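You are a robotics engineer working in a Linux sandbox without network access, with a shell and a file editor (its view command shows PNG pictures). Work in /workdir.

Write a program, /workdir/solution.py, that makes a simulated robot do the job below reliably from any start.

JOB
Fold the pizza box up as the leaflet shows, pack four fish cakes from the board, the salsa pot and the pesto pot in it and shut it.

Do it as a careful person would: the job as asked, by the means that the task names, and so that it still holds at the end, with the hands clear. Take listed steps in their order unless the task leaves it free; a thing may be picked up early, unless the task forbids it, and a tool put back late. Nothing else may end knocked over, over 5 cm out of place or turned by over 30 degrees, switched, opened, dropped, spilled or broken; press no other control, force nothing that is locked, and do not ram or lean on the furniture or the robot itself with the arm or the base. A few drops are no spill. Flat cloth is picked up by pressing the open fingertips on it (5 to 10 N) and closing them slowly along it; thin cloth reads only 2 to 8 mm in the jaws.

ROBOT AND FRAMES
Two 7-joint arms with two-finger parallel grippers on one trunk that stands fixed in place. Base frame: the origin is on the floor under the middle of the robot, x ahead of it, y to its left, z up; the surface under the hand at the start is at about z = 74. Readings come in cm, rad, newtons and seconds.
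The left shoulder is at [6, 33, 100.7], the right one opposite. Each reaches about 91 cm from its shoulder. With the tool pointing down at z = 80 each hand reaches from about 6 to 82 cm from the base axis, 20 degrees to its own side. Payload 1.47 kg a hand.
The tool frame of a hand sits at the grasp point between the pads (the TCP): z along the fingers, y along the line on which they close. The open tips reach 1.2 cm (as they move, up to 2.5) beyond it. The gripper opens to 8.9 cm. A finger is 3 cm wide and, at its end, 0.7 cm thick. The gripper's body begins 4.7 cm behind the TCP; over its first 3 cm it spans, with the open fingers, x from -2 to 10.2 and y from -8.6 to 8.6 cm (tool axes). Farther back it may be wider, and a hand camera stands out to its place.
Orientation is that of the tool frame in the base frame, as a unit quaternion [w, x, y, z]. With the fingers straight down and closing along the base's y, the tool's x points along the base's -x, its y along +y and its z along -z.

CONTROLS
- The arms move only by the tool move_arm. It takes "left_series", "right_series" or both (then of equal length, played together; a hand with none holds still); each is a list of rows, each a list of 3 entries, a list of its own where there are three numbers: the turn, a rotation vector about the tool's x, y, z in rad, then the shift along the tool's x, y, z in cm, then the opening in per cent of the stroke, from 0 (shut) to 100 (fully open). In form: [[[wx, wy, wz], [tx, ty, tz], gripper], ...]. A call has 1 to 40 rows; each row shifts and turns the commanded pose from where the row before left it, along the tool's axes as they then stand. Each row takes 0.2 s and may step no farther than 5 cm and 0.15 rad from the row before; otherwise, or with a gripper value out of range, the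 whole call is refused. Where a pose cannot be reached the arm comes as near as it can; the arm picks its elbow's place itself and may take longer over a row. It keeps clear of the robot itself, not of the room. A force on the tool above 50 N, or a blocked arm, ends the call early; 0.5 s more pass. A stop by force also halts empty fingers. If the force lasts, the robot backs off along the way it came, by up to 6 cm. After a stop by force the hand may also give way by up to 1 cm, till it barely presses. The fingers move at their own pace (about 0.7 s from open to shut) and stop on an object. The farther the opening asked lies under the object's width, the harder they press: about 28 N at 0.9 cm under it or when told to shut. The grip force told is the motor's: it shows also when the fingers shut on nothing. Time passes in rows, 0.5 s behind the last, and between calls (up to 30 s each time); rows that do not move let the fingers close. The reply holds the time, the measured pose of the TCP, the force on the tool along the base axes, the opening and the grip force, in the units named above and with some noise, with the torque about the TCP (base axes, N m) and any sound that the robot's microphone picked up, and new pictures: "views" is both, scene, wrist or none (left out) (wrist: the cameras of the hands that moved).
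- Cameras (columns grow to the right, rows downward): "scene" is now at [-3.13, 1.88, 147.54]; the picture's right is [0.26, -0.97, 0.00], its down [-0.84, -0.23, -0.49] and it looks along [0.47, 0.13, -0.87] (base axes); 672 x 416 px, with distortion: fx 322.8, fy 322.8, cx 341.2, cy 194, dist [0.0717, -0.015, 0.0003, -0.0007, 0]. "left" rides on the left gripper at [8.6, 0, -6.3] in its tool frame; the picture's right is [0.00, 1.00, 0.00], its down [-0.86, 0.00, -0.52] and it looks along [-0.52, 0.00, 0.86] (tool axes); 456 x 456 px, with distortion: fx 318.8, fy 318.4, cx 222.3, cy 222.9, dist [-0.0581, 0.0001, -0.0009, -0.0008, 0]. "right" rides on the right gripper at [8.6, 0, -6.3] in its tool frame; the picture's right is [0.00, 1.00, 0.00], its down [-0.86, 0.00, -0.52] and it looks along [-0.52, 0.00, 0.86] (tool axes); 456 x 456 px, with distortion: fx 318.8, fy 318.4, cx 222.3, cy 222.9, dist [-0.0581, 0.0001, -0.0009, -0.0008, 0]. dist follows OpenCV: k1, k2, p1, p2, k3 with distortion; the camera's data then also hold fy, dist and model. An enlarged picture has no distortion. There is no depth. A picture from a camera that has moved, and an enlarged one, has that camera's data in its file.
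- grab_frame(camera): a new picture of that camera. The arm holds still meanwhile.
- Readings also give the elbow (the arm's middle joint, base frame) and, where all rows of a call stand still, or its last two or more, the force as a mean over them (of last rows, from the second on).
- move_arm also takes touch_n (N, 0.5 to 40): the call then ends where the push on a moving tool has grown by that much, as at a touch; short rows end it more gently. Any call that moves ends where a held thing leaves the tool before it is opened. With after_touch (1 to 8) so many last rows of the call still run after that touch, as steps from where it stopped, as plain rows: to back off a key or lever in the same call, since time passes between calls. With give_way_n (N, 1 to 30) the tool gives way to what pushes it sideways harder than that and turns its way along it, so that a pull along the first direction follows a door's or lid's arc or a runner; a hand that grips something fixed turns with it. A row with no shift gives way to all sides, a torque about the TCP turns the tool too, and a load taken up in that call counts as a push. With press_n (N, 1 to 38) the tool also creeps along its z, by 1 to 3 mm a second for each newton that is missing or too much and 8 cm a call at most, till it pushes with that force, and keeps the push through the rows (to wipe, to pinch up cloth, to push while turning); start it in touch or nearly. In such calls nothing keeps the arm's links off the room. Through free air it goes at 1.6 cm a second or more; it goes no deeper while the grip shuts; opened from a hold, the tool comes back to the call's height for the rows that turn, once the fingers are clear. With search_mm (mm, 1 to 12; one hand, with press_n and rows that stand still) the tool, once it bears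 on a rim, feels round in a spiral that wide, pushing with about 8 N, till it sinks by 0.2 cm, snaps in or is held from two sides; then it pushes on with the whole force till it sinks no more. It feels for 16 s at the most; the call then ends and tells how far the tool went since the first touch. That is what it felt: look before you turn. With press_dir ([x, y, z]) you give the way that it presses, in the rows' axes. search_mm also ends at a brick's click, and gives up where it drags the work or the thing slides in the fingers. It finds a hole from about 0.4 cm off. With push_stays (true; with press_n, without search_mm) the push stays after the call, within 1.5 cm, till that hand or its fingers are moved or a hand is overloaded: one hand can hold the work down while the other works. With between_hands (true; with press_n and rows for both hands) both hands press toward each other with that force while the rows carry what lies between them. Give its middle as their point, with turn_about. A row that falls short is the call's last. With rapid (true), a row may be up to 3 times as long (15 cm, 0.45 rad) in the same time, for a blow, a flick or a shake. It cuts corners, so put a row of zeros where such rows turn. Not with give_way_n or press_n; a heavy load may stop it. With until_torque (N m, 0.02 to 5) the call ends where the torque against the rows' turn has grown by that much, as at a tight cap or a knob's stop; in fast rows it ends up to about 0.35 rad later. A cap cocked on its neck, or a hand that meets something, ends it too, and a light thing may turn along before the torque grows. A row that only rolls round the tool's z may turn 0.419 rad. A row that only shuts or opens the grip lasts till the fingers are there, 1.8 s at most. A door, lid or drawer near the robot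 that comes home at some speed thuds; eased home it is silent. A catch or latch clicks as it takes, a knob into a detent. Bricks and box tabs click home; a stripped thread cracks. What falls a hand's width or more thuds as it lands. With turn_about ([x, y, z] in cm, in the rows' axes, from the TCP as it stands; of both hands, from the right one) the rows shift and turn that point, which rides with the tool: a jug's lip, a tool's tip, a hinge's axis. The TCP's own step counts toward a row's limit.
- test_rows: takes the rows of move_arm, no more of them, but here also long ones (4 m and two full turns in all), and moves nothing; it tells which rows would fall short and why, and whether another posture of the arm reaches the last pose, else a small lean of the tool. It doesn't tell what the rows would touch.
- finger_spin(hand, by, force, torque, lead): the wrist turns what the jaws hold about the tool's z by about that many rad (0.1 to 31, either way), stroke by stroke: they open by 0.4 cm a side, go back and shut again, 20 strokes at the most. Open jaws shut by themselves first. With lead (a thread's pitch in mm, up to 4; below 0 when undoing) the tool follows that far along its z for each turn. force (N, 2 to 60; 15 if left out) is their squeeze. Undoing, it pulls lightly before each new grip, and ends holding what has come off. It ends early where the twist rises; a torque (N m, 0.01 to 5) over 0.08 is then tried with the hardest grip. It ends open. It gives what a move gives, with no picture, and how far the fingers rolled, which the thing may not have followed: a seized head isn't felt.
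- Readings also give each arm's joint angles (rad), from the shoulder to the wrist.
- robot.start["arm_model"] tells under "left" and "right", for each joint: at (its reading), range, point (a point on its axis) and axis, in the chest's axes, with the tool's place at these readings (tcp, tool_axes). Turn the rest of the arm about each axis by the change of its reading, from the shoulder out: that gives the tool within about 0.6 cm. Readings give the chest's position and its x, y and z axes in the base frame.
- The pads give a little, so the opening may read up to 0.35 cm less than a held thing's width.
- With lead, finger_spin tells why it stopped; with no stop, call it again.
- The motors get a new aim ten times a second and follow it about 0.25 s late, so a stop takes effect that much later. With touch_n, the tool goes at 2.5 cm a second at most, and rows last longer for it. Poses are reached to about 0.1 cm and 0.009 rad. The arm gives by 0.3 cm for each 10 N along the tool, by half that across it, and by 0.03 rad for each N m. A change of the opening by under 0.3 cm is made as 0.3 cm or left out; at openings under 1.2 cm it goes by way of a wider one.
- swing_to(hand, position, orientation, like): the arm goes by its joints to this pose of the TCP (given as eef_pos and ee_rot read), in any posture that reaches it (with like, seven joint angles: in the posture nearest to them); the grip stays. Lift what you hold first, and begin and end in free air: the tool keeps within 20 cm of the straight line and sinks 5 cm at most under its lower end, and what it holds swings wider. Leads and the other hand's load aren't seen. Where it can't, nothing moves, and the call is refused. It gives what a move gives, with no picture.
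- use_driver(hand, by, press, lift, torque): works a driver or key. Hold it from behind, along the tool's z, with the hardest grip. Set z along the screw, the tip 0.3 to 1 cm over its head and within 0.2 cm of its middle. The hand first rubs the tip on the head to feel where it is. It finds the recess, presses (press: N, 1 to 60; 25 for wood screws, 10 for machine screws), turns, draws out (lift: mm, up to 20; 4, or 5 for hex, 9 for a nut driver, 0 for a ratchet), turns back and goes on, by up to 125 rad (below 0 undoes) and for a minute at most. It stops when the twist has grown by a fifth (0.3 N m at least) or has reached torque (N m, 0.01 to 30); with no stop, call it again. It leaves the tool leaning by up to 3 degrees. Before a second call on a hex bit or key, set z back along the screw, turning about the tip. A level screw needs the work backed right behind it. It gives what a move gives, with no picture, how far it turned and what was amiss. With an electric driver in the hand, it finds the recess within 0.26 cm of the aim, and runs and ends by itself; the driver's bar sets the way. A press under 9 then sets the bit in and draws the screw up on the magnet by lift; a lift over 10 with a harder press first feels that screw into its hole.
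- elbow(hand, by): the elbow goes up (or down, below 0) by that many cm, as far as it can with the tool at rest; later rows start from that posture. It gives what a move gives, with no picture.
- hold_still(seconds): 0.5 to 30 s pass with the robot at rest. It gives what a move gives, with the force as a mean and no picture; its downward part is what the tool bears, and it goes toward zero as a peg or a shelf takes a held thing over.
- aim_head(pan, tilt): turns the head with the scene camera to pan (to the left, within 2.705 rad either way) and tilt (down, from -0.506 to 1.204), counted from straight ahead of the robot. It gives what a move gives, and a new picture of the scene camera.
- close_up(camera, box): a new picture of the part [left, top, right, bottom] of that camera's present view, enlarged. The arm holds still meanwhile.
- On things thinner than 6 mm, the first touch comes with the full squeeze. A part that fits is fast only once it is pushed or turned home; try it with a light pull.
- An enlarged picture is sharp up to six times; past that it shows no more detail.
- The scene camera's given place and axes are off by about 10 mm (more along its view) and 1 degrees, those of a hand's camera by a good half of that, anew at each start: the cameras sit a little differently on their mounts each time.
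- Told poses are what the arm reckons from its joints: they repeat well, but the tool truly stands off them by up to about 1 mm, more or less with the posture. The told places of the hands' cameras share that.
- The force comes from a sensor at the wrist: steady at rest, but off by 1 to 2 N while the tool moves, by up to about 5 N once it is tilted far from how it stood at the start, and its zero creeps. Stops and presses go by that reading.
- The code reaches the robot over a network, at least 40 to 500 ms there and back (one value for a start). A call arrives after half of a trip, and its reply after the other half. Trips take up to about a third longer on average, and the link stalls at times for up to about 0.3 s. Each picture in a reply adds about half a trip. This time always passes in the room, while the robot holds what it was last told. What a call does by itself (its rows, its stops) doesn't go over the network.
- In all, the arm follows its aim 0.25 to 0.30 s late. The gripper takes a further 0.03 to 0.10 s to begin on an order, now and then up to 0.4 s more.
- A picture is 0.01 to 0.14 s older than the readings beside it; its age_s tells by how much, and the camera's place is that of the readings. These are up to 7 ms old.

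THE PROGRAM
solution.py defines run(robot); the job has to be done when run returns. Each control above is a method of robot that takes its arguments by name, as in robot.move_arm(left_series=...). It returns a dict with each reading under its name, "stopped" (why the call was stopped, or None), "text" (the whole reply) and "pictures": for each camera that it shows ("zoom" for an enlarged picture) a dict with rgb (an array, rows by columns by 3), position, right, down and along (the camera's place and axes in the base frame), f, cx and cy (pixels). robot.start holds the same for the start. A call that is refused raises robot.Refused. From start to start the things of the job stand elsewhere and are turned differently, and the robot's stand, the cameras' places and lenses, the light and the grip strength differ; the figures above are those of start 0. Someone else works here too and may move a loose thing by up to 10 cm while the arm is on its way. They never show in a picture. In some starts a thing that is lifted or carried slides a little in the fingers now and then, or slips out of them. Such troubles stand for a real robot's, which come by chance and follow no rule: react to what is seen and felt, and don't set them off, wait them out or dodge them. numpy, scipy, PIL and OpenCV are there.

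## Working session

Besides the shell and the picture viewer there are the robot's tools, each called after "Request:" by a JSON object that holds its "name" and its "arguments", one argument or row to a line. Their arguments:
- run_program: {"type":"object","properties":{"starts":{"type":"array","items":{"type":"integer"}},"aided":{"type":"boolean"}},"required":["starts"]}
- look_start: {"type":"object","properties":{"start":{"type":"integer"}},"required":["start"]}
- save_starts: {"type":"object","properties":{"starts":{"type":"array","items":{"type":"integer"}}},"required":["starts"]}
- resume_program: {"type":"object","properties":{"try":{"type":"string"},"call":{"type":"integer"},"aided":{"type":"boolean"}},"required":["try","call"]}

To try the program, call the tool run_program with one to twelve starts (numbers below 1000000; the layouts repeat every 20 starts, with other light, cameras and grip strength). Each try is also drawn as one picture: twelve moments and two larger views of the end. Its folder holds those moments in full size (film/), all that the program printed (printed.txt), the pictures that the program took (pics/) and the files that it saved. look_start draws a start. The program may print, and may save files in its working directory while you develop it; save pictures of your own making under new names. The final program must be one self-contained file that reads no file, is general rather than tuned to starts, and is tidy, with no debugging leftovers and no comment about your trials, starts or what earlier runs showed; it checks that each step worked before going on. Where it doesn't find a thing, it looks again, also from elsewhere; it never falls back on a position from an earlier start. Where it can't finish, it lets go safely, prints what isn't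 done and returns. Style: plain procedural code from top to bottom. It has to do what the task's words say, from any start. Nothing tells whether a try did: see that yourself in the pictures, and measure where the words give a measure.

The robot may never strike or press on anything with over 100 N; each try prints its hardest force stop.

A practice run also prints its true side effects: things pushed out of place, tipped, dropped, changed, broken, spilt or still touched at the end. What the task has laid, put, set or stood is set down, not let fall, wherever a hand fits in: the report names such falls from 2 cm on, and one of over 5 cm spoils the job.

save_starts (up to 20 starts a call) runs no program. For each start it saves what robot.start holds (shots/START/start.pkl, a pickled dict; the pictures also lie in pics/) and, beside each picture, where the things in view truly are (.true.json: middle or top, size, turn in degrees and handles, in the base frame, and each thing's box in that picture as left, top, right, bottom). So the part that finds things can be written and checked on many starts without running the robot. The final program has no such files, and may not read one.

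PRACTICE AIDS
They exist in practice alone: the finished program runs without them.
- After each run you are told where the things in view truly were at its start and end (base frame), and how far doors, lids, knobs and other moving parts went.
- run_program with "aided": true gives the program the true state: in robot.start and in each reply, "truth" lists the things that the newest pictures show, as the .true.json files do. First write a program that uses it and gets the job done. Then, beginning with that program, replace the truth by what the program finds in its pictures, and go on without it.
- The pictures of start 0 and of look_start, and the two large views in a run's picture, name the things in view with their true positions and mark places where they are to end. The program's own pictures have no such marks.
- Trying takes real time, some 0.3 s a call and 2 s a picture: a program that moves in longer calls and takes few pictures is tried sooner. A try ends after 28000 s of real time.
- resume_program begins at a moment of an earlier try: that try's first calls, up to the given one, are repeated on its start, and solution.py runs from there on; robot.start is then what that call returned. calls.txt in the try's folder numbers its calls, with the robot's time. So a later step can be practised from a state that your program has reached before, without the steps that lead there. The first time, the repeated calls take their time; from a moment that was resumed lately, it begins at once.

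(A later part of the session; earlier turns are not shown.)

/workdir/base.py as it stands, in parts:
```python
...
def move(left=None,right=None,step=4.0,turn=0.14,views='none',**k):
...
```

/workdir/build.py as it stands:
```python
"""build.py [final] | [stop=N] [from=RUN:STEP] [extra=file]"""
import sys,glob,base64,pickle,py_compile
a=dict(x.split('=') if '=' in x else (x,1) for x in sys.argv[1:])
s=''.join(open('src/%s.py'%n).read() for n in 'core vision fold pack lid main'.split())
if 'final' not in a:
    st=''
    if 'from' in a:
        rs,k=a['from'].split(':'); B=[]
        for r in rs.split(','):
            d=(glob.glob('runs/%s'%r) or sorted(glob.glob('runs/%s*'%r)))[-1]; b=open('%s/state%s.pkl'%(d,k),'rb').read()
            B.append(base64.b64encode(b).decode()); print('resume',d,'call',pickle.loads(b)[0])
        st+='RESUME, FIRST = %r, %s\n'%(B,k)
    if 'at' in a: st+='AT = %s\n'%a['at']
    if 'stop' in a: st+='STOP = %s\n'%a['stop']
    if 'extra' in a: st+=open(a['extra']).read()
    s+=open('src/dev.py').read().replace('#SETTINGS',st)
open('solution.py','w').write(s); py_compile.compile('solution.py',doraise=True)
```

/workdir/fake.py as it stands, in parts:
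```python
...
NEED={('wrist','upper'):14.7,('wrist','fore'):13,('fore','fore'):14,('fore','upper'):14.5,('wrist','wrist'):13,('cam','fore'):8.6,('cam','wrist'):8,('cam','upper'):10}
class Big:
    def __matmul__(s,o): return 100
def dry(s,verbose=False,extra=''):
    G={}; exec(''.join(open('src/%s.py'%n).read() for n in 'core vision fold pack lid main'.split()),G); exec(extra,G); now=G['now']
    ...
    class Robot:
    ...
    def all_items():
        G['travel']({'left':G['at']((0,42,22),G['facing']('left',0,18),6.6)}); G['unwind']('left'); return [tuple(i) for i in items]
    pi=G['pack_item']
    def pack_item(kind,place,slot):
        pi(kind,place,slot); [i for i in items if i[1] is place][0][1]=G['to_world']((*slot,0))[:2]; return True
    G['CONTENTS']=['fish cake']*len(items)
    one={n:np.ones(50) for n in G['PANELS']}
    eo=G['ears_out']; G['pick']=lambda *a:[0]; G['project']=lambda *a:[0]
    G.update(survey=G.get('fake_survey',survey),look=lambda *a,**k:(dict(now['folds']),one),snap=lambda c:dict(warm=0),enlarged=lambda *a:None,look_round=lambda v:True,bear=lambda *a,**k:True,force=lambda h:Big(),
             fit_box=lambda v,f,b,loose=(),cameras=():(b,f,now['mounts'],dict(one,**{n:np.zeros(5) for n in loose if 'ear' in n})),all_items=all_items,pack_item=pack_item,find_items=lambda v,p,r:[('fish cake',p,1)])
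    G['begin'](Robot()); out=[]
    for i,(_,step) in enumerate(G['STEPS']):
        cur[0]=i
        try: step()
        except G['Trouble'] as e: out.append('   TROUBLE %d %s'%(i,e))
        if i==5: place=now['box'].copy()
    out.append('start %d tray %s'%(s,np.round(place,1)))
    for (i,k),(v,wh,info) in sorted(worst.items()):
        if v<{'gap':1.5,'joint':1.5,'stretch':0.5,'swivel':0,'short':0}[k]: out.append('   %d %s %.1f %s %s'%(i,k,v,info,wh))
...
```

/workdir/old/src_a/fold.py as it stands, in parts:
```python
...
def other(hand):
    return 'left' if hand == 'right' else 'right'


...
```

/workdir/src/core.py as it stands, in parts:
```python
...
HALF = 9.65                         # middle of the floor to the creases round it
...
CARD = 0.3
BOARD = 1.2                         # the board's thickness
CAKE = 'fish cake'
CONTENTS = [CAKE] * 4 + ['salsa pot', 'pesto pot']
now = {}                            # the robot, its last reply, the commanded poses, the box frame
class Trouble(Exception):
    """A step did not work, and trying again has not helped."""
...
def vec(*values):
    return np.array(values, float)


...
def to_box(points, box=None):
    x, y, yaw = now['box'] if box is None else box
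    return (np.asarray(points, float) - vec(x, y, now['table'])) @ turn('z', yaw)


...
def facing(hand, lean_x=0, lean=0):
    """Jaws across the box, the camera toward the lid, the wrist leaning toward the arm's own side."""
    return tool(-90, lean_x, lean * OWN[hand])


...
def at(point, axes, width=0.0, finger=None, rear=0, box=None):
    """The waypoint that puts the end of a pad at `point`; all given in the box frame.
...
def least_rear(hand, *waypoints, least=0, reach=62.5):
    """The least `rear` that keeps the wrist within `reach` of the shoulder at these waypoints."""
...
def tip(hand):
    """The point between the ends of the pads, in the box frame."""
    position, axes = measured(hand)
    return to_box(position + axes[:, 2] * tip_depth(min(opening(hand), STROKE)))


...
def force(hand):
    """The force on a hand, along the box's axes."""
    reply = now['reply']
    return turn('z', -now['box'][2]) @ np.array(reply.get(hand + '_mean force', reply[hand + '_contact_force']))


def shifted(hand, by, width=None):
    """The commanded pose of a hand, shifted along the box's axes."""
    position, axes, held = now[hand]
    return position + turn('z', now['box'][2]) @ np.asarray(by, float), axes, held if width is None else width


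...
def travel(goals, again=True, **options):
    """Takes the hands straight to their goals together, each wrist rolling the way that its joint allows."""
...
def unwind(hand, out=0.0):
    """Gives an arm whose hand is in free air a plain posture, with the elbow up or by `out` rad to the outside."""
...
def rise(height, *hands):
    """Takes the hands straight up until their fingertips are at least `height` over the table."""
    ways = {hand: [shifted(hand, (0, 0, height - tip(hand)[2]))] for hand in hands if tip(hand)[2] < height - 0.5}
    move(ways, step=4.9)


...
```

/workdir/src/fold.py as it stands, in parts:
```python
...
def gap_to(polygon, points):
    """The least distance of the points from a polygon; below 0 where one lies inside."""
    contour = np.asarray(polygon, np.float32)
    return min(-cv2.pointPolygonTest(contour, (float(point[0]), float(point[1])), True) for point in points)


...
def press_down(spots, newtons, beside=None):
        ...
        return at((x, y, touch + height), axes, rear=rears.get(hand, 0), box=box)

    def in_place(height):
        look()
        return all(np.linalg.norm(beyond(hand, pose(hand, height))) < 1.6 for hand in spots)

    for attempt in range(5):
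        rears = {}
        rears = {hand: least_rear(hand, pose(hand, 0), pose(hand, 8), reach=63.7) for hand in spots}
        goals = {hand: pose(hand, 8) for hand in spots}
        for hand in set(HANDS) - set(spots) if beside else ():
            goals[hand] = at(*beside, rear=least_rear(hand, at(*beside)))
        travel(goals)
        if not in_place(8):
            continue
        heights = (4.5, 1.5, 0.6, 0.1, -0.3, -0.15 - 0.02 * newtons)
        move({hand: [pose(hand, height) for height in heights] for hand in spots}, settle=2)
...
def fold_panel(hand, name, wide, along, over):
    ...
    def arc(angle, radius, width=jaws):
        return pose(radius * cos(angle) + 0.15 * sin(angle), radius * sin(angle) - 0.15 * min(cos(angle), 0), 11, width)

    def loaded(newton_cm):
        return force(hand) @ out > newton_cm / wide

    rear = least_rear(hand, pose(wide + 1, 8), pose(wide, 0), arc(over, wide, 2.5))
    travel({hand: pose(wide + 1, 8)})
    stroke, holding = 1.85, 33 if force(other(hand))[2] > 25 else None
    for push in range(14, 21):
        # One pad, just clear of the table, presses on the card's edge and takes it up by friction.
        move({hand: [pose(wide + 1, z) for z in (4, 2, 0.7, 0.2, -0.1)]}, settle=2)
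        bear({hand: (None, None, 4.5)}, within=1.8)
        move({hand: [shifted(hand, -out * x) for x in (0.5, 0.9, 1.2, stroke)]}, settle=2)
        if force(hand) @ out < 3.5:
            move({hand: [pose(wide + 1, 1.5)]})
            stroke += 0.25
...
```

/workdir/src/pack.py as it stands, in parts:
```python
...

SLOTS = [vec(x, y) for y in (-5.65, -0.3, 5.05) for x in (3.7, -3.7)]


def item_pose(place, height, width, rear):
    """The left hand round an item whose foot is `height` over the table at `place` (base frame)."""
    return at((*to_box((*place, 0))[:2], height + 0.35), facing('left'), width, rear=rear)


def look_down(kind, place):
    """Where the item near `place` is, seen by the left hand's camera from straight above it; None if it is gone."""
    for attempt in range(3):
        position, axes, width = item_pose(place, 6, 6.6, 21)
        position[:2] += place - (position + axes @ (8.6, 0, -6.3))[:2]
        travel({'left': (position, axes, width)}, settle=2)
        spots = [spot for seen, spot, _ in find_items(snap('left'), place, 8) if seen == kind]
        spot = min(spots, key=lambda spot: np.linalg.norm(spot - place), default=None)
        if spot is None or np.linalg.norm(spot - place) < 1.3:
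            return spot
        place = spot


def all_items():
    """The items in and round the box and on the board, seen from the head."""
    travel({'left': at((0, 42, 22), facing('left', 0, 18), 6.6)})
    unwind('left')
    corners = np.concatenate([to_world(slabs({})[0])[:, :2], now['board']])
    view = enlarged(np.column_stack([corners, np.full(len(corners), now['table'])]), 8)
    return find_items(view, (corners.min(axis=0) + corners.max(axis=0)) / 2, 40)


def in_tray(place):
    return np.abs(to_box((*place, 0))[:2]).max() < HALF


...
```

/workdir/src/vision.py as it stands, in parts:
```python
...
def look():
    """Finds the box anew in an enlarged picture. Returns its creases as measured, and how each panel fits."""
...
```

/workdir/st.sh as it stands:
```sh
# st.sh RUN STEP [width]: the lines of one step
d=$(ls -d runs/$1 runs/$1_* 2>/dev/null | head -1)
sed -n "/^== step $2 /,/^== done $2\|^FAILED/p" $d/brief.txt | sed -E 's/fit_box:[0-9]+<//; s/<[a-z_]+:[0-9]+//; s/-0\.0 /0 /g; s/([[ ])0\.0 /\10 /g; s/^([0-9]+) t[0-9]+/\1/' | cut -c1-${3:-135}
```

```bash
cd /workdir && python3 - <<'E'
s=open('src/pack.py').read()
s=s.replace('''SLOTS = [vec(x, y) for y in (-5.65, -0.3, 5.05) for x in (3.7, -3.7)]
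''','''SLOTS = [vec(x, y) for y in (-5.65, -0.3, 5.05) for x in (3.7, -3.7)]
SPARE_SLOTS = [vec(x, y) for y in np.arange(-6, 5.6, 0.5) for x in (3.7, -3.7, 2.4, -2.4, 1.2, -1.2, 0)]
''')
s=s[:s.index('def in_tray(place):')]+'''def box_spot(place):
    return to_box((*place, 0))[:2]


def room_at(spot, taken):
    """The gap that an item at `spot`, and the fingers beside it, keep from the items that are already packed."""
    apart = np.abs(np.reshape(taken, (-1, 2)) - spot)
    to_fingers = np.linalg.norm(np.maximum(apart - (4.2, 1.6), 0), axis=1) - 2.5
    return np.minimum(np.linalg.norm(apart, axis=1) - 5, to_fingers).min(initial=9)


def tighten(newtons):
    """Closes the left hand bit by bit until it presses that hard. False if it holds nothing."""
    while now['reply']['left_finger_force'] < newtons:
        if now['left'][2] < 4:
            return now['reply']['left_finger_force'] > 1.5
        move({'left': [shifted('left', (0, 0, 0), now['left'][2] - 0.32)]}, settle=3)
    return True


def carry(goal, taken, rear):
    """Carries the held item to `goal`, high only over the walls, and sets it down. False if it was lost."""
    for attempt in range(8):
        start, width = tip('left')[:2], now['left'][2]
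        line = np.linspace(start, goal, int(np.linalg.norm(goal - start) / 1.2) + 2)
        inside = 1.5 if all(room_at(spot, taken) > 0.25 for spot in line) else 3.3
        heights = np.interp(np.maximum(np.abs(line[:, 0]), line[:, 1]), (4.2, 5.4, 14.5, 18), (inside, 6, 6, BOARD + 0.9))
        way = list(zip(line, heights)) + [(goal, height) for height in (1.1, 0.6, CARD)]
        if move({'left': [item_pose(spot, height, width, rear) for spot, height in way]}, step=2, settle=2, carrying=True):
            return True
        if not tighten(1.5):
            break
    return False


def pack_item(kind, place, taken):
    """Takes an item to a free slot and notes that in `taken`. False if it was not found, not gripped or lost."""
    place = look_down(kind, place)
    if place is None:
        return False
    spot, inside = box_spot(place), np.abs(box_spot(place)).max() < HALF
    if inside and (abs(spot[0]) > 4.2 or abs(spot[1]) > 6 or room_at(spot, taken) < 0.5):
        taken.append(spot)
        return True
    slot = next((slot for slot in SLOTS + SPARE_SLOTS if room_at(slot, taken) > 0.3), None)
    if slot is None:
        raise Trouble(f'there is no room for the {kind}')
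    foot, wide = (CARD, 5.9) if inside else (BOARD if gap_to(now['board'], [place]) < 0 else 0, 6.6)
    rear = least_rear('left', item_pose(spot, 6, 5, 0), item_pose(slot, 6, 5, 0), least=15)
    move({'left': [item_pose(spot, height, wide, rear) for height in (6, foot + 3)]})
    gripped = move({'left': [item_pose(spot, foot, wide, rear)]}, step=0.5, touch_n=4)
    if gripped:
        move({'left': [item_pose(spot, foot, width, rear) for width in (5.3, 4.52 if kind == CAKE else 4.8)]}, settle=3)
        gripped = tighten(2.6)
    if gripped:
        look()
        gripped = carry(slot, taken, rear)
    move({'left': [shifted('left', (0, 0, 0), max(5.6, now['left'][2]))]}, settle=2)
    rise(7, 'left')
    if gripped:
        taken.append(slot)
    return gripped


def pack():
    def near(place, spot):
        return np.linalg.norm(box_spot(place) - spot) < 2.6

    look()
    taken = []
    for attempt in range(10):
        items = sorted(all_items(), key=lambda item: np.linalg.norm(box_spot(item[1])))
        look()
        waiting = [(kind, place) for kind, place, _ in items if not any(near(place, spot) for spot in taken)]
        if len(items) == len(CONTENTS):
            taken = [spot for spot in taken if any(near(place, spot) for _, place, _ in items)]
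            if not waiting:
                return
        for kind, place in waiting:
            if not pack_item(kind, place, taken):
                break
    raise Trouble('not everything is in the box')
'''
s=s.replace('''def item_pose(place, height, width, rear):
    """The left hand round an item whose foot is `height` over the table at `place` (base frame)."""
    return at((*to_box((*place, 0))[:2], height + 0.35), facing('left'), width, rear=rear)
''','''def box_spot(place):
    return to_box((*place, 0))[:2]


def item_pose(spot, height, width, rear):
    """The left hand round an item whose foot is `height` over the table at `spot` in the box frame."""
    return at((*spot, height + 0.35), facing('left'), width, rear=rear)
''').replace("item_pose(place, 6, 6.6, 21)","item_pose(box_spot(place), 6, 6.6, 21)")
i=s.rindex('def box_spot(place):'); s=s[:i]+s[s.index('def room_at'):]
open('src/pack.py','w').write(s)
s=open('fake.py').read()
s=s.replace('''    def pack_item(kind,place,slot):
        pi(kind,place,slot); [i for i in items if i[1] is place][0][1]=G['to_world']((*slot,0))[:2]; return True''','''    def pack_item(kind,place,taken):
        pi(kind,place,taken); [i for i in items if i[1] is place][0][1]=G['to_world']((*taken[-1],0))[:2]; return True''')
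s=s.replace("class Big:\n","class Big:\n    def __getitem__(s,i): return 100\n")
s=s.replace("G['begin'](Robot())","G['fit_box']=lambda v,f,b,loose=(),cameras=():(b,f,now['mounts'],one)\n    G['begin'](Robot())")
open('fake.py','w').write(s)
E
OMP_NUM_THREADS=1 python3 fake.py 4,14,6 2>&1 | tail -30; python3 build.py from=079_start4:7
```

```text
start 4 tray [ 50.5 -20.5   0. ]
   1 gap -2.9 Lwrist-Rfore press_down:690<fold_sides:862
   7 stretch -0.7 left fold_panel:800<fold_wings_and_flap:1134
start 14 tray [ 46.  -16.5   0. ]
   1 gap -2.1 Lwrist-Rfore press_down:690<fold_sides:862
   5 joint 1.5 right J4=3.01 fold_ear:821<fold_back_ears:956
start 6 tray [ 43.  -10.5   0. ]
   1 gap 0.4 Lwrist-Rfore press_down:690<fold_sides:862
   5 joint 1.1 right J4=3.05 fold_ear:821<fold_back_ears:956
resume runs/079_start4 call 185
```

```bash
cd /workdir && sed -i 's/reach=63.7/reach=62.5/' src/fold.py && OMP_NUM_THREADS=1 python3 fake.py 4,14 2>&1 | tail -30; sed -i 's/pose(hand, 8), reach=62.5/pose(hand, 8), reach=63.7/' src/fold.py; grep -n "reach=6" src/*.py; grep -n "short by\|  !" runs/079_start4/brief.txt | head -5 | cut -c1-170
```

```text
start 4 tray [ 50.5 -20.5   0. ]
   1 gap -2.9 Lwrist-Rfore press_down:690<fold_sides:862
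   7 stretch -0.7 left fold_panel:800<fold_wings_and_flap:1134
start 14 tray [ 46.  -16.5   0. ]
   1 gap -2.1 Lwrist-Rfore press_down:690<fold_sides:862
   5 joint 1.5 right J4=3.01 fold_ear:821<fold_back_ears:956
src/core.py:108:def least_rear(hand, *waypoints, least=0, reach=62.5):
src/fold.py:64:        rears = {hand: least_rear(hand, pose(hand, 0), pose(hand, 8), reach=63.7) for hand in spots}
142:  ! 138 roll_inner_wall:918 heard: click, click
224:  ! 214 fold_panel:776<fold_wings_and_flap:1092 stopped in row 2 (right hand): the held thing left the tool; the commanded pose is now the measured one
```

Request:
{"name": "resume_program", "arguments": {
  "try": "079_start4",
  "call": 185,
  "aided": true
}}

```text
start 4: the program ran to its end; ended at 753 s after 168 calls; force stops 0; side effects: none; picture: runs/087_start4/film.png
truly, at the start (base frame, cm): pizza box middle [50.4, -31.0, 74.1], turned -177.0 degrees; fish cake middle [55.0, 1.9, 76.2], turned -167.0 degrees; pizza box inside top [50.4, -31.2, 74.3], turned -177.0 degrees; fish cake middle [61.7, -3.2, 76.2], turned 143.0 degrees; fish cake middle [60.2, 8.7, 76.2], turned -67.0 degrees; fish cake middle [66.9, 3.6, 76.2], turned -117.0 degrees; salsa pot middle [72.4, 10.8, 76.5], turned -37.0 degrees; pesto pot middle [65.7, 15.8, 76.5], turned -17.0 degrees; pizza box back wall middle [51.0, -43.1, 74.1], turned to -0.0 degrees (shut 90.0, open 0.0); pizza box right side middle [38.3, -31.7, 74.1], turned to 0.0 degrees (shut 90.0, open 0.0); pizza box left side middle [62.4, -30.3, 74.1], turned to 0.0 degrees (shut 90.0, open 0.0); pizza box front wall middle [49.7, -18.9, 74.1], turned to -0.0 degrees (shut 90.0, open 0.0); pizza box right back ear middle [39.0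, -43.7, 74.1], turned to 0.0 degrees (shut 90.0, open 0.0); pizza box wall top middle [49.6, -16.2, 74.1], turned to -0.0 degrees (shut 90.0, open 0.0); pizza box left back ear middle [63.1, -42.4, 74.1], turned to 0.0 degrees (shut 90.0, open 0.0); pizza box right front ear middle [37.7, -19.4, 74.1], turned to -0.0 degrees (shut 90.0, open 0.0)
truly, at the end (base frame, cm): pizza box middle [50.7, -20.8, 74.1], turned -179.0 degrees; pesto pot middle [46.7, -15.7, 75.6], turned -17.0 degrees; pizza box wall top middle [50.5, -11.4, 79.0], turned to 81.6 degrees (shut 90.0, open 0.0); pizza box front wall middle [50.5, -11.1, 76.6], turned to 89.5 degrees (shut 90.0, open 0.0); pizza box inner wall middle [50.6, -11.8, 76.7], turned to 97.5 degrees (shut 90.0, open 0.0); pizza box lid flap middle [50.6, -12.2, 76.8], turned to 86.5 degrees (shut 90.0, open 0.0); pizza box back wall middle [50.8, -30.5, 76.6], turned to 87.4 degrees (shut 90.0, open 0.0); pizza box left front ear middle [57.3, -11.3, 76.6], turned to 89.6 degrees (shut 90.0, open 0.0); pizza box right front ear middle [43.8, -11.5, 76.5], turned to 89.6 degrees (shut 90.0, open 0.0); pizza box left back ear middle [57.8, -30.0, 76.6], turned to 89.5 degrees (shut 90.0, open 0.0); board middle [63.7, 6.3, 74.6], turned -37.0 degrees; pizza box lid middle [50.7, -21.5, 78.8], turned to 93.2 degrees (shut 90.0, open 0.0); pizza box right lid wing middle [41.6, -21.3, 77.0], turned to 95.4 degrees (shut 90.0, open 0.0); pizza box left lid wing middle [59.9, -21.0, 77.0], turned to 89.3 degrees (shut 90.0, open 0.0); pizza box right side middle [41.0, -20.9, 76.6], turned to 90.7 degrees (shut 90.0, open 0.0); pizza box left side middle [60.3, -20.6, 76.6], turned to 89.3 degrees (shut 90.0, open 0.0)
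truly, parts that move: pizza box back wall turns from 90 (shut) to 0 (open) degrees: -0 at the start, -0 to 90.5 on the way, 87.4 at the end; pizza box right side turns from 90 (shut) to 0 (open) degrees: 0 at the start, 0 to 143.6 on the way, 90.7 at the end; pizza box left side turns from 90 (shut) to 0 (open) degrees: 0 at the start, 0 to 146.7 on the way, 89.3 at the end; pizza box front wall turns from 90 (shut) to 0 (open) degrees: -0 at the start, -0 to 90.6 on the way, 89.5 at the end; pizza box right back ear turns from 90 (shut) to 0 (open) degrees: 0 at the start, -20.7 to 159.5 on the way, 89.5 at the end; pizza box wall top turns from 90 (shut) to 0 (open) degrees: -0 at the start, -0 to 98 on the way, 81.6 at the end; pizza box left back ear turns from 90 (shut) to 0 (open) degrees: 0 at the start, -27.9 to 153.7 on the way, 89.5 at the end; pizza box right front ear turns from 90 (shut) to 0 (open) degrees: -0 at the start, -20.7 to 152.7 on the way, 89.6 at the end
  ! 210 bear:240<press_down:691 stopped in row 3 (left hand): the arm was blocked (hand on something outside); the commanded pose is now the measured one
  ! 218 bear:240<fold_panel:778 stopped in row 3 (left hand): the arm was blocked (hand on something outside); the commanded pose is now the measured one
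The box is folded, packed and shut.
t753 353 bw=87 fw=90 iw=98 l=93 lbe=90 lf=86 lfe=90 llw=89 ls=89 rbe=90 rfe=90 rlw=96 rs=91 wt=82
```

```bash
cd /workdir && sh st.sh 087 7 150 | sed -n '20,62p'; sh st.sh 087 8 110 | head -24;  grep -A12 "^# 2\(09\|10\|18\) " runs/087_start4/log.txt | grep -E "^#|left_(joint)" | cut -c1-160
```

```text
204 press_down:686 L[-3.7 -19.9 9.0] F[-0.6 0.3 0.1] w0.0 g22.8 
   fit 205 look:568 [51.1 -20.9 0.7] share 1.00/84 box[0.08 -1.68 -0.68] tilt32 fbe=83(0/0) nbe=83(0/0) f=33(1/1) nw=91(22/22)
206 press_down:690 L[-3.5 -20.0 1.2] F[-1.6 4.4 9.6] w0.0 g22.6 
207 bear:240 L[-3.5 -20.0 1.2] F[-1.7 4.8 15.7] w0.0 g23.2 
208 bear:240 L[-3.5 -20.0 1.2] F[0.1 0.8 22.2] w0.0 g22.5 
209 bear:240 L[-3.5 -20.0 1.2] F[-1.1 3.7 27.7] w0.0 g22.5 
210 bear:240 L[-3.5 -20.0 1.4] F[2.4 -3.3 27.4] w0.0 g22.5 
  ! 210 bear:240 stopped in row 3 (left hand): the arm was blocked (hand on something outside); the commanded pose is now the measured one
211 bear:243 L[-3.4 -20.0 1.2] F[-1.3 3.7 26.5] w0.0 g22.6 R[2.4 -24.1 0.7] F[4.0 0.1 32.6] w0.0 g20.1 
   fit 212 look:568 [51.1 -20.9 0.7] share 0.98/116 box[0.08 -1.68 -0.70] tilt32 fbe=83(0/0) nbe=83(0/0) f=33(11/11) nw=92(19/19)
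213 rise:295 R[1.5 -23.9 7.1] F[0.4 0.7 0.5] w0.0 g20.3 
214 fold_panel:767 R[11.0 -21.6 8.2] F[0.4 0.5 0.5] w6.3 g0.1 
215 fold_panel:771 R[11.2 -21.6 0.2] F[0 1.5 3.6] w6.4 g0.2 
216 fold_panel:773 R[9.8 -21.6 0.3] F[11.5 0.5 0.2] w6.5 g5.9 llw=2
217 bear:240 L[-3.4 -20.0 1.2] F[-2.7 5.0 29.2] w0.0 g22.3 R[9.8 -21.6 0.3] F[13.5 0.1 -0.2] w6.6 g7.1 
218 bear:240 L[-3.5 -20.0 1.3] F[-3.7 6.9 31.4] w0.0 g22.8 R[9.8 -21.7 0.2] F[13.1 0.1 0.9] w6.3 g0.6 
  ! 218 bear:240 stopped in row 3 (left hand): the arm was blocked (hand on something outside); the commanded pose is now the measured one
219 bear:243 L[-3.6 -20.1 1.2] F[-7.2 8.2 30.4] w0.0 g22.6 R[9.6 -21.6 0.4] F[9.2 -1.4 -0.1] w6.5 g4.4 
220 fold_panel:781 R[8.3 -21.4 2.7] F[0 0.6 0.3] w6.3 g0.1 
221 fold_panel:784 R[10.6 -21.4 1.8] F[0.3 1.0 0.6] w6.3 g0.0 
222 fold_panel:771 R[10.6 -21.4 0.3] F[0 1.7 2.3] w6.3 g0.2 
223 bear:240 R[10.6 -21.4 0.3] F[0 1.8 3.3] w6.3 g0.6 
224 fold_panel:773 R[9.5 -21.5 0.5] F[14.5 0.5 0.5] w6.6 g6.9 llw=6
225 fold_panel:781 R[8.4 -21.5 3.0] F[8.9 0.9 1.0] w6.5 g5.1 llw=46
226 fold_panel:784 R[10.5 -21.4 1.8] F[-0.1 0.4 0.7] w6.3 g0.0 llw=20
227 fold_panel:787 R[8.2 -21.4 2.6] F[4.7 -0.4 -2.0] w6.4 g2.5 llw=49
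228 fold_panel:795 R[7.6 -21.4 3.3] F[5.9 -0.4 -0.6] w3.1 g3.0 llw=88
229 fold_panel:800 R[5.0 -21.4 1.9] F[3.3 -0.3 4.6] w2.6 g1.4 llw=151
230 fold_panel:802 R[4.8 -21.4 1.5] F[4.6 1.7 3.9] w2.6 g2.0 llw=161
231 fold_panel:802 R[4.7 -21.4 1.4] F[4.1 1.8 3.8] w2.6 g1.6 
232 fold_panel:803 L[-3.6 -20.2 1.2] F[-5.3 6.5 29.9] w0.0 g22.8 R[4.7 -21.4 1.4] F[3.9 1.7 3.6] w2.6 g2.1 llw=162
233 fold_panel:805 R[10.5 -21.4 8.3] F[0.4 0.8 0.3] w6.3 g0.1 llw=97
234 fold_wings_and_flap:1138 R[10.5 -31.4 9.3] F[0 0.9 0.5] w6.3 g0.1 
235 fold_panel:767 R[-1.9 -34.6 8.3] F[0 0.5 0.5] w6.3 g0.1 
236 fold_panel:771 R[-1.9 -34.6 0.3] F[0.4 1.4 2.4] w6.3 g0.1 
237 bear:240 R[-1.9 -34.6 0.2] F[1.0 1.1 3.5] w6.3 g0.5 
238 fold_panel:773 R[-2.0 -33.6 0.3] F[2.5 -10.3 0.5] w6.5 g6.2 
239 bear:240 L[-3.6 -20.2 1.2] F[-6.1 8.1 31.1] w0.0 g22.5 R[-2.0 -33.6 0.3] F[1.9 -12.2 0.8] w6.6 g7.3 
240 fold_panel:781 R[-2.0 -32.5 3.0] F[-0.3 -8.4 3.5] w6.5 g5.5 lf=44
241 fold_panel:784 R[-2.0 -34.4 1.8] F[0 0.8 0.6] w6.3 g0.1 lf=18
242 fold_panel:787 R[-2.0 -32.4 2.6] F[0.8 -4.1 0.2] w6.4 g2.8 lf=48
243 fold_panel:795 R[-1.9 -31.5 3.3] F[0.8 -3.1 -1.0] w3.1 g1.9 lf=92
244 fold_panel:800 R[-2.0 -31.3 3.2] F[0.5 -2.7 -0.0] w2.6 g1.5 lf=99
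== step 8 pack call 258
   fit 259 look:568 [50.7 -21.2 1.0] share 0.97/206 box[0.00 -0.02 0.02] fbe=90(4/4) nbe=83(0/0) nw=95(22/22) 
260 all_items:989 L[0.1 42.0 21.8] F[-0.4 -0.9 0.1] w6.6 g0.0 
261 unwind:288 L[0 42.0 22.0] F[-0.5 -0.3 0.1] w6.6 g0.1 R[9.0 -29.2 24.3] F[0.2 0.8 0.6] w3.5 g0.0 
   items 262 f[4.6 23.0] a21.0 e[-0.12 -0.02] f[9.9 29.8] a20.9 e[-0.13 0.05] f[16.5 24.6] a20.8 e[-0.12 0.05]
   fit 263 look:568 [50.7 -21.1 1.0] share 0.90/207 box[0.00 -0.08 0.03] fbe=89(4/4) nbe=83(0/0) nw=95(23/23) 
264 look_down:979 L[11.2 22.8 6.9] F[-0.1 -0.8 -0.2] w6.6 g0.0 
   items 265 f[11.4 17.9] a19.7 e[0.12 0.16]
266 pack_item:1041 L[11.4 17.9 5.3] F[-0.6 -0.3 0.2] w6.6 g0.0 
267 pack_item:1042 L[11.4 17.9 2.2] F[-0.4 -0.5 0.3] w6.6 g0.1 
268 pack_item:1044 L[11.4 17.8 2.2] F[-0.7 -0.6 -0.0] w4.6 g1.0 
269 tighten:1008 L[11.4 17.9 2.2] F[-0.7 -0.6 0.0] w4.4 g6.5 
  ! 269 tighten:1008 stopped in row 4 (left hand): the held thing left the tool; the commanded pose is now the
270 tighten:1008 L[11.4 17.9 2.2] F[-0.3 -0.6 0.2] w4.3 g3.8 
   fit 271 look:568 [50.7 -20.8 0.8] share 0.96/207 box[0.02 -0.41 0.24] fbe=79(4/4) nbe=83(0/0) nw=89(24/24) 
272 carry:1020 L[3.6 -5.6 1.4] F[-0.5 -0.6 0.5] w4.3 g3.4 
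273 pack_item:1049 L[3.6 -5.5 1.6] F[-0.4 -0.5 0.3] w5.6 g0.1 
274 rise:295 L[3.6 -5.5 6.9] F[-0.2 -0.7 -0.5] w5.6 g0.1 
275 look_down:979 L[4.5 27.7 6.9] F[-0.6 -0.1 0.1] w6.6 g0.0 
   items 276 f[4.7 22.8] a19.6 e[0.11 0.24]
277 pack_item:1041 L[4.7 22.8 5.0] F[-0.4 -0.3 0.2] w6.6 g0.2 
278 pack_item:1042 L[4.7 22.9 2.0] F[-0.6 -0.8 0.3] w6.6 g0.0 
279 pack_item:1044 L[4.7 22.9 2.0] F[-0.4 -0.5 -0.0] w4.6 g3.1 
  ! 279 pack_item:1044 stopped in row 5 (left hand): the held thing left the tool; the commanded pose is now t
# 209 move_arm {} {'left_series': 4}
left_joint angles: [1.299, 1.33, -0.473, 0.867, 0.826, 0.374, -1.016]
# 210 move_arm {} {'left_series': 3}
left_joint angles: [1.299, 1.314, -0.449, 0.895, 0.826, 0.339, -1.038]
# 218 move_arm {} {'right_series': 3, 'left_series': 3}
left_joint angles: [1.292, 1.319, -0.452, 0.874, 0.789, 0.368, -0.995]
```

```bash
cd /workdir && python3 - <<'E'
s=open('src/fold.py').read()
s=s.replace("33 if force(other(hand))[2] > 25 else None","33 if force(other(hand))[2] > 28.5 else None")
open('src/fold.py','w').write(s)
s=open('src/pack.py').read()
s=s.replace('''def all_items():
    """The items in and round the box and on the board, seen from the head."""
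    travel({'left': at((0, 42, 22), facing('left', 0, 18), 6.6)})
    unwind('left')
''','''def follow_box():
    """Looks whether the box has been moved. If not, its place is kept, so that the slots stay evenly spaced."""
    before = now['box']
    look()
    if np.linalg.norm((now['box'] - before) * (1, 1, 0.15)) < 0.9:
        now['box'] = before


def stand_back():
    travel({'left': at((0, 42, 22), facing('left', 0, 18), 6.6)})
    unwind('left')


def all_items():
    """The items in and round the box and on the board, seen from the head."""
''')
s=s.replace('''        look()
        gripped = carry''','''        follow_box()
        gripped = carry''')
s=s.replace('''    look()
    taken = []
    for attempt in range(10):
        items = sorted(all_items(), key=lambda item: np.linalg.norm(box_spot(item[1])))
        look()
''','''    stand_back()
    look()
    taken = []
    for attempt in range(10):
        items = sorted(all_items(), key=lambda item: np.linalg.norm(box_spot(item[1])))
''').replace('''                break
    raise Trouble('not everything''','''                break
        stand_back()
        follow_box()
    raise Trouble('not everything''')
open('src/pack.py','w').write(s)
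s=open('fake.py').read()
s=s.replace("        G['travel']({'left':G['at']((0,42,22),G['facing']('left',0,18),6.6)}); G['unwind']('left'); return [tuple(i) for i in items]","        return [tuple(i) for i in items]")
open('fake.py','w').write(s)
E
OMP_NUM_THREADS=1 python3 fake.py 3 | tail; python3 build.py
```

```text
start 3 tray [43. -4.  0.]
   7 gap 0.0 Lwrist-Rfore fold_panel:805<fold_wings_and_flap:1147
```

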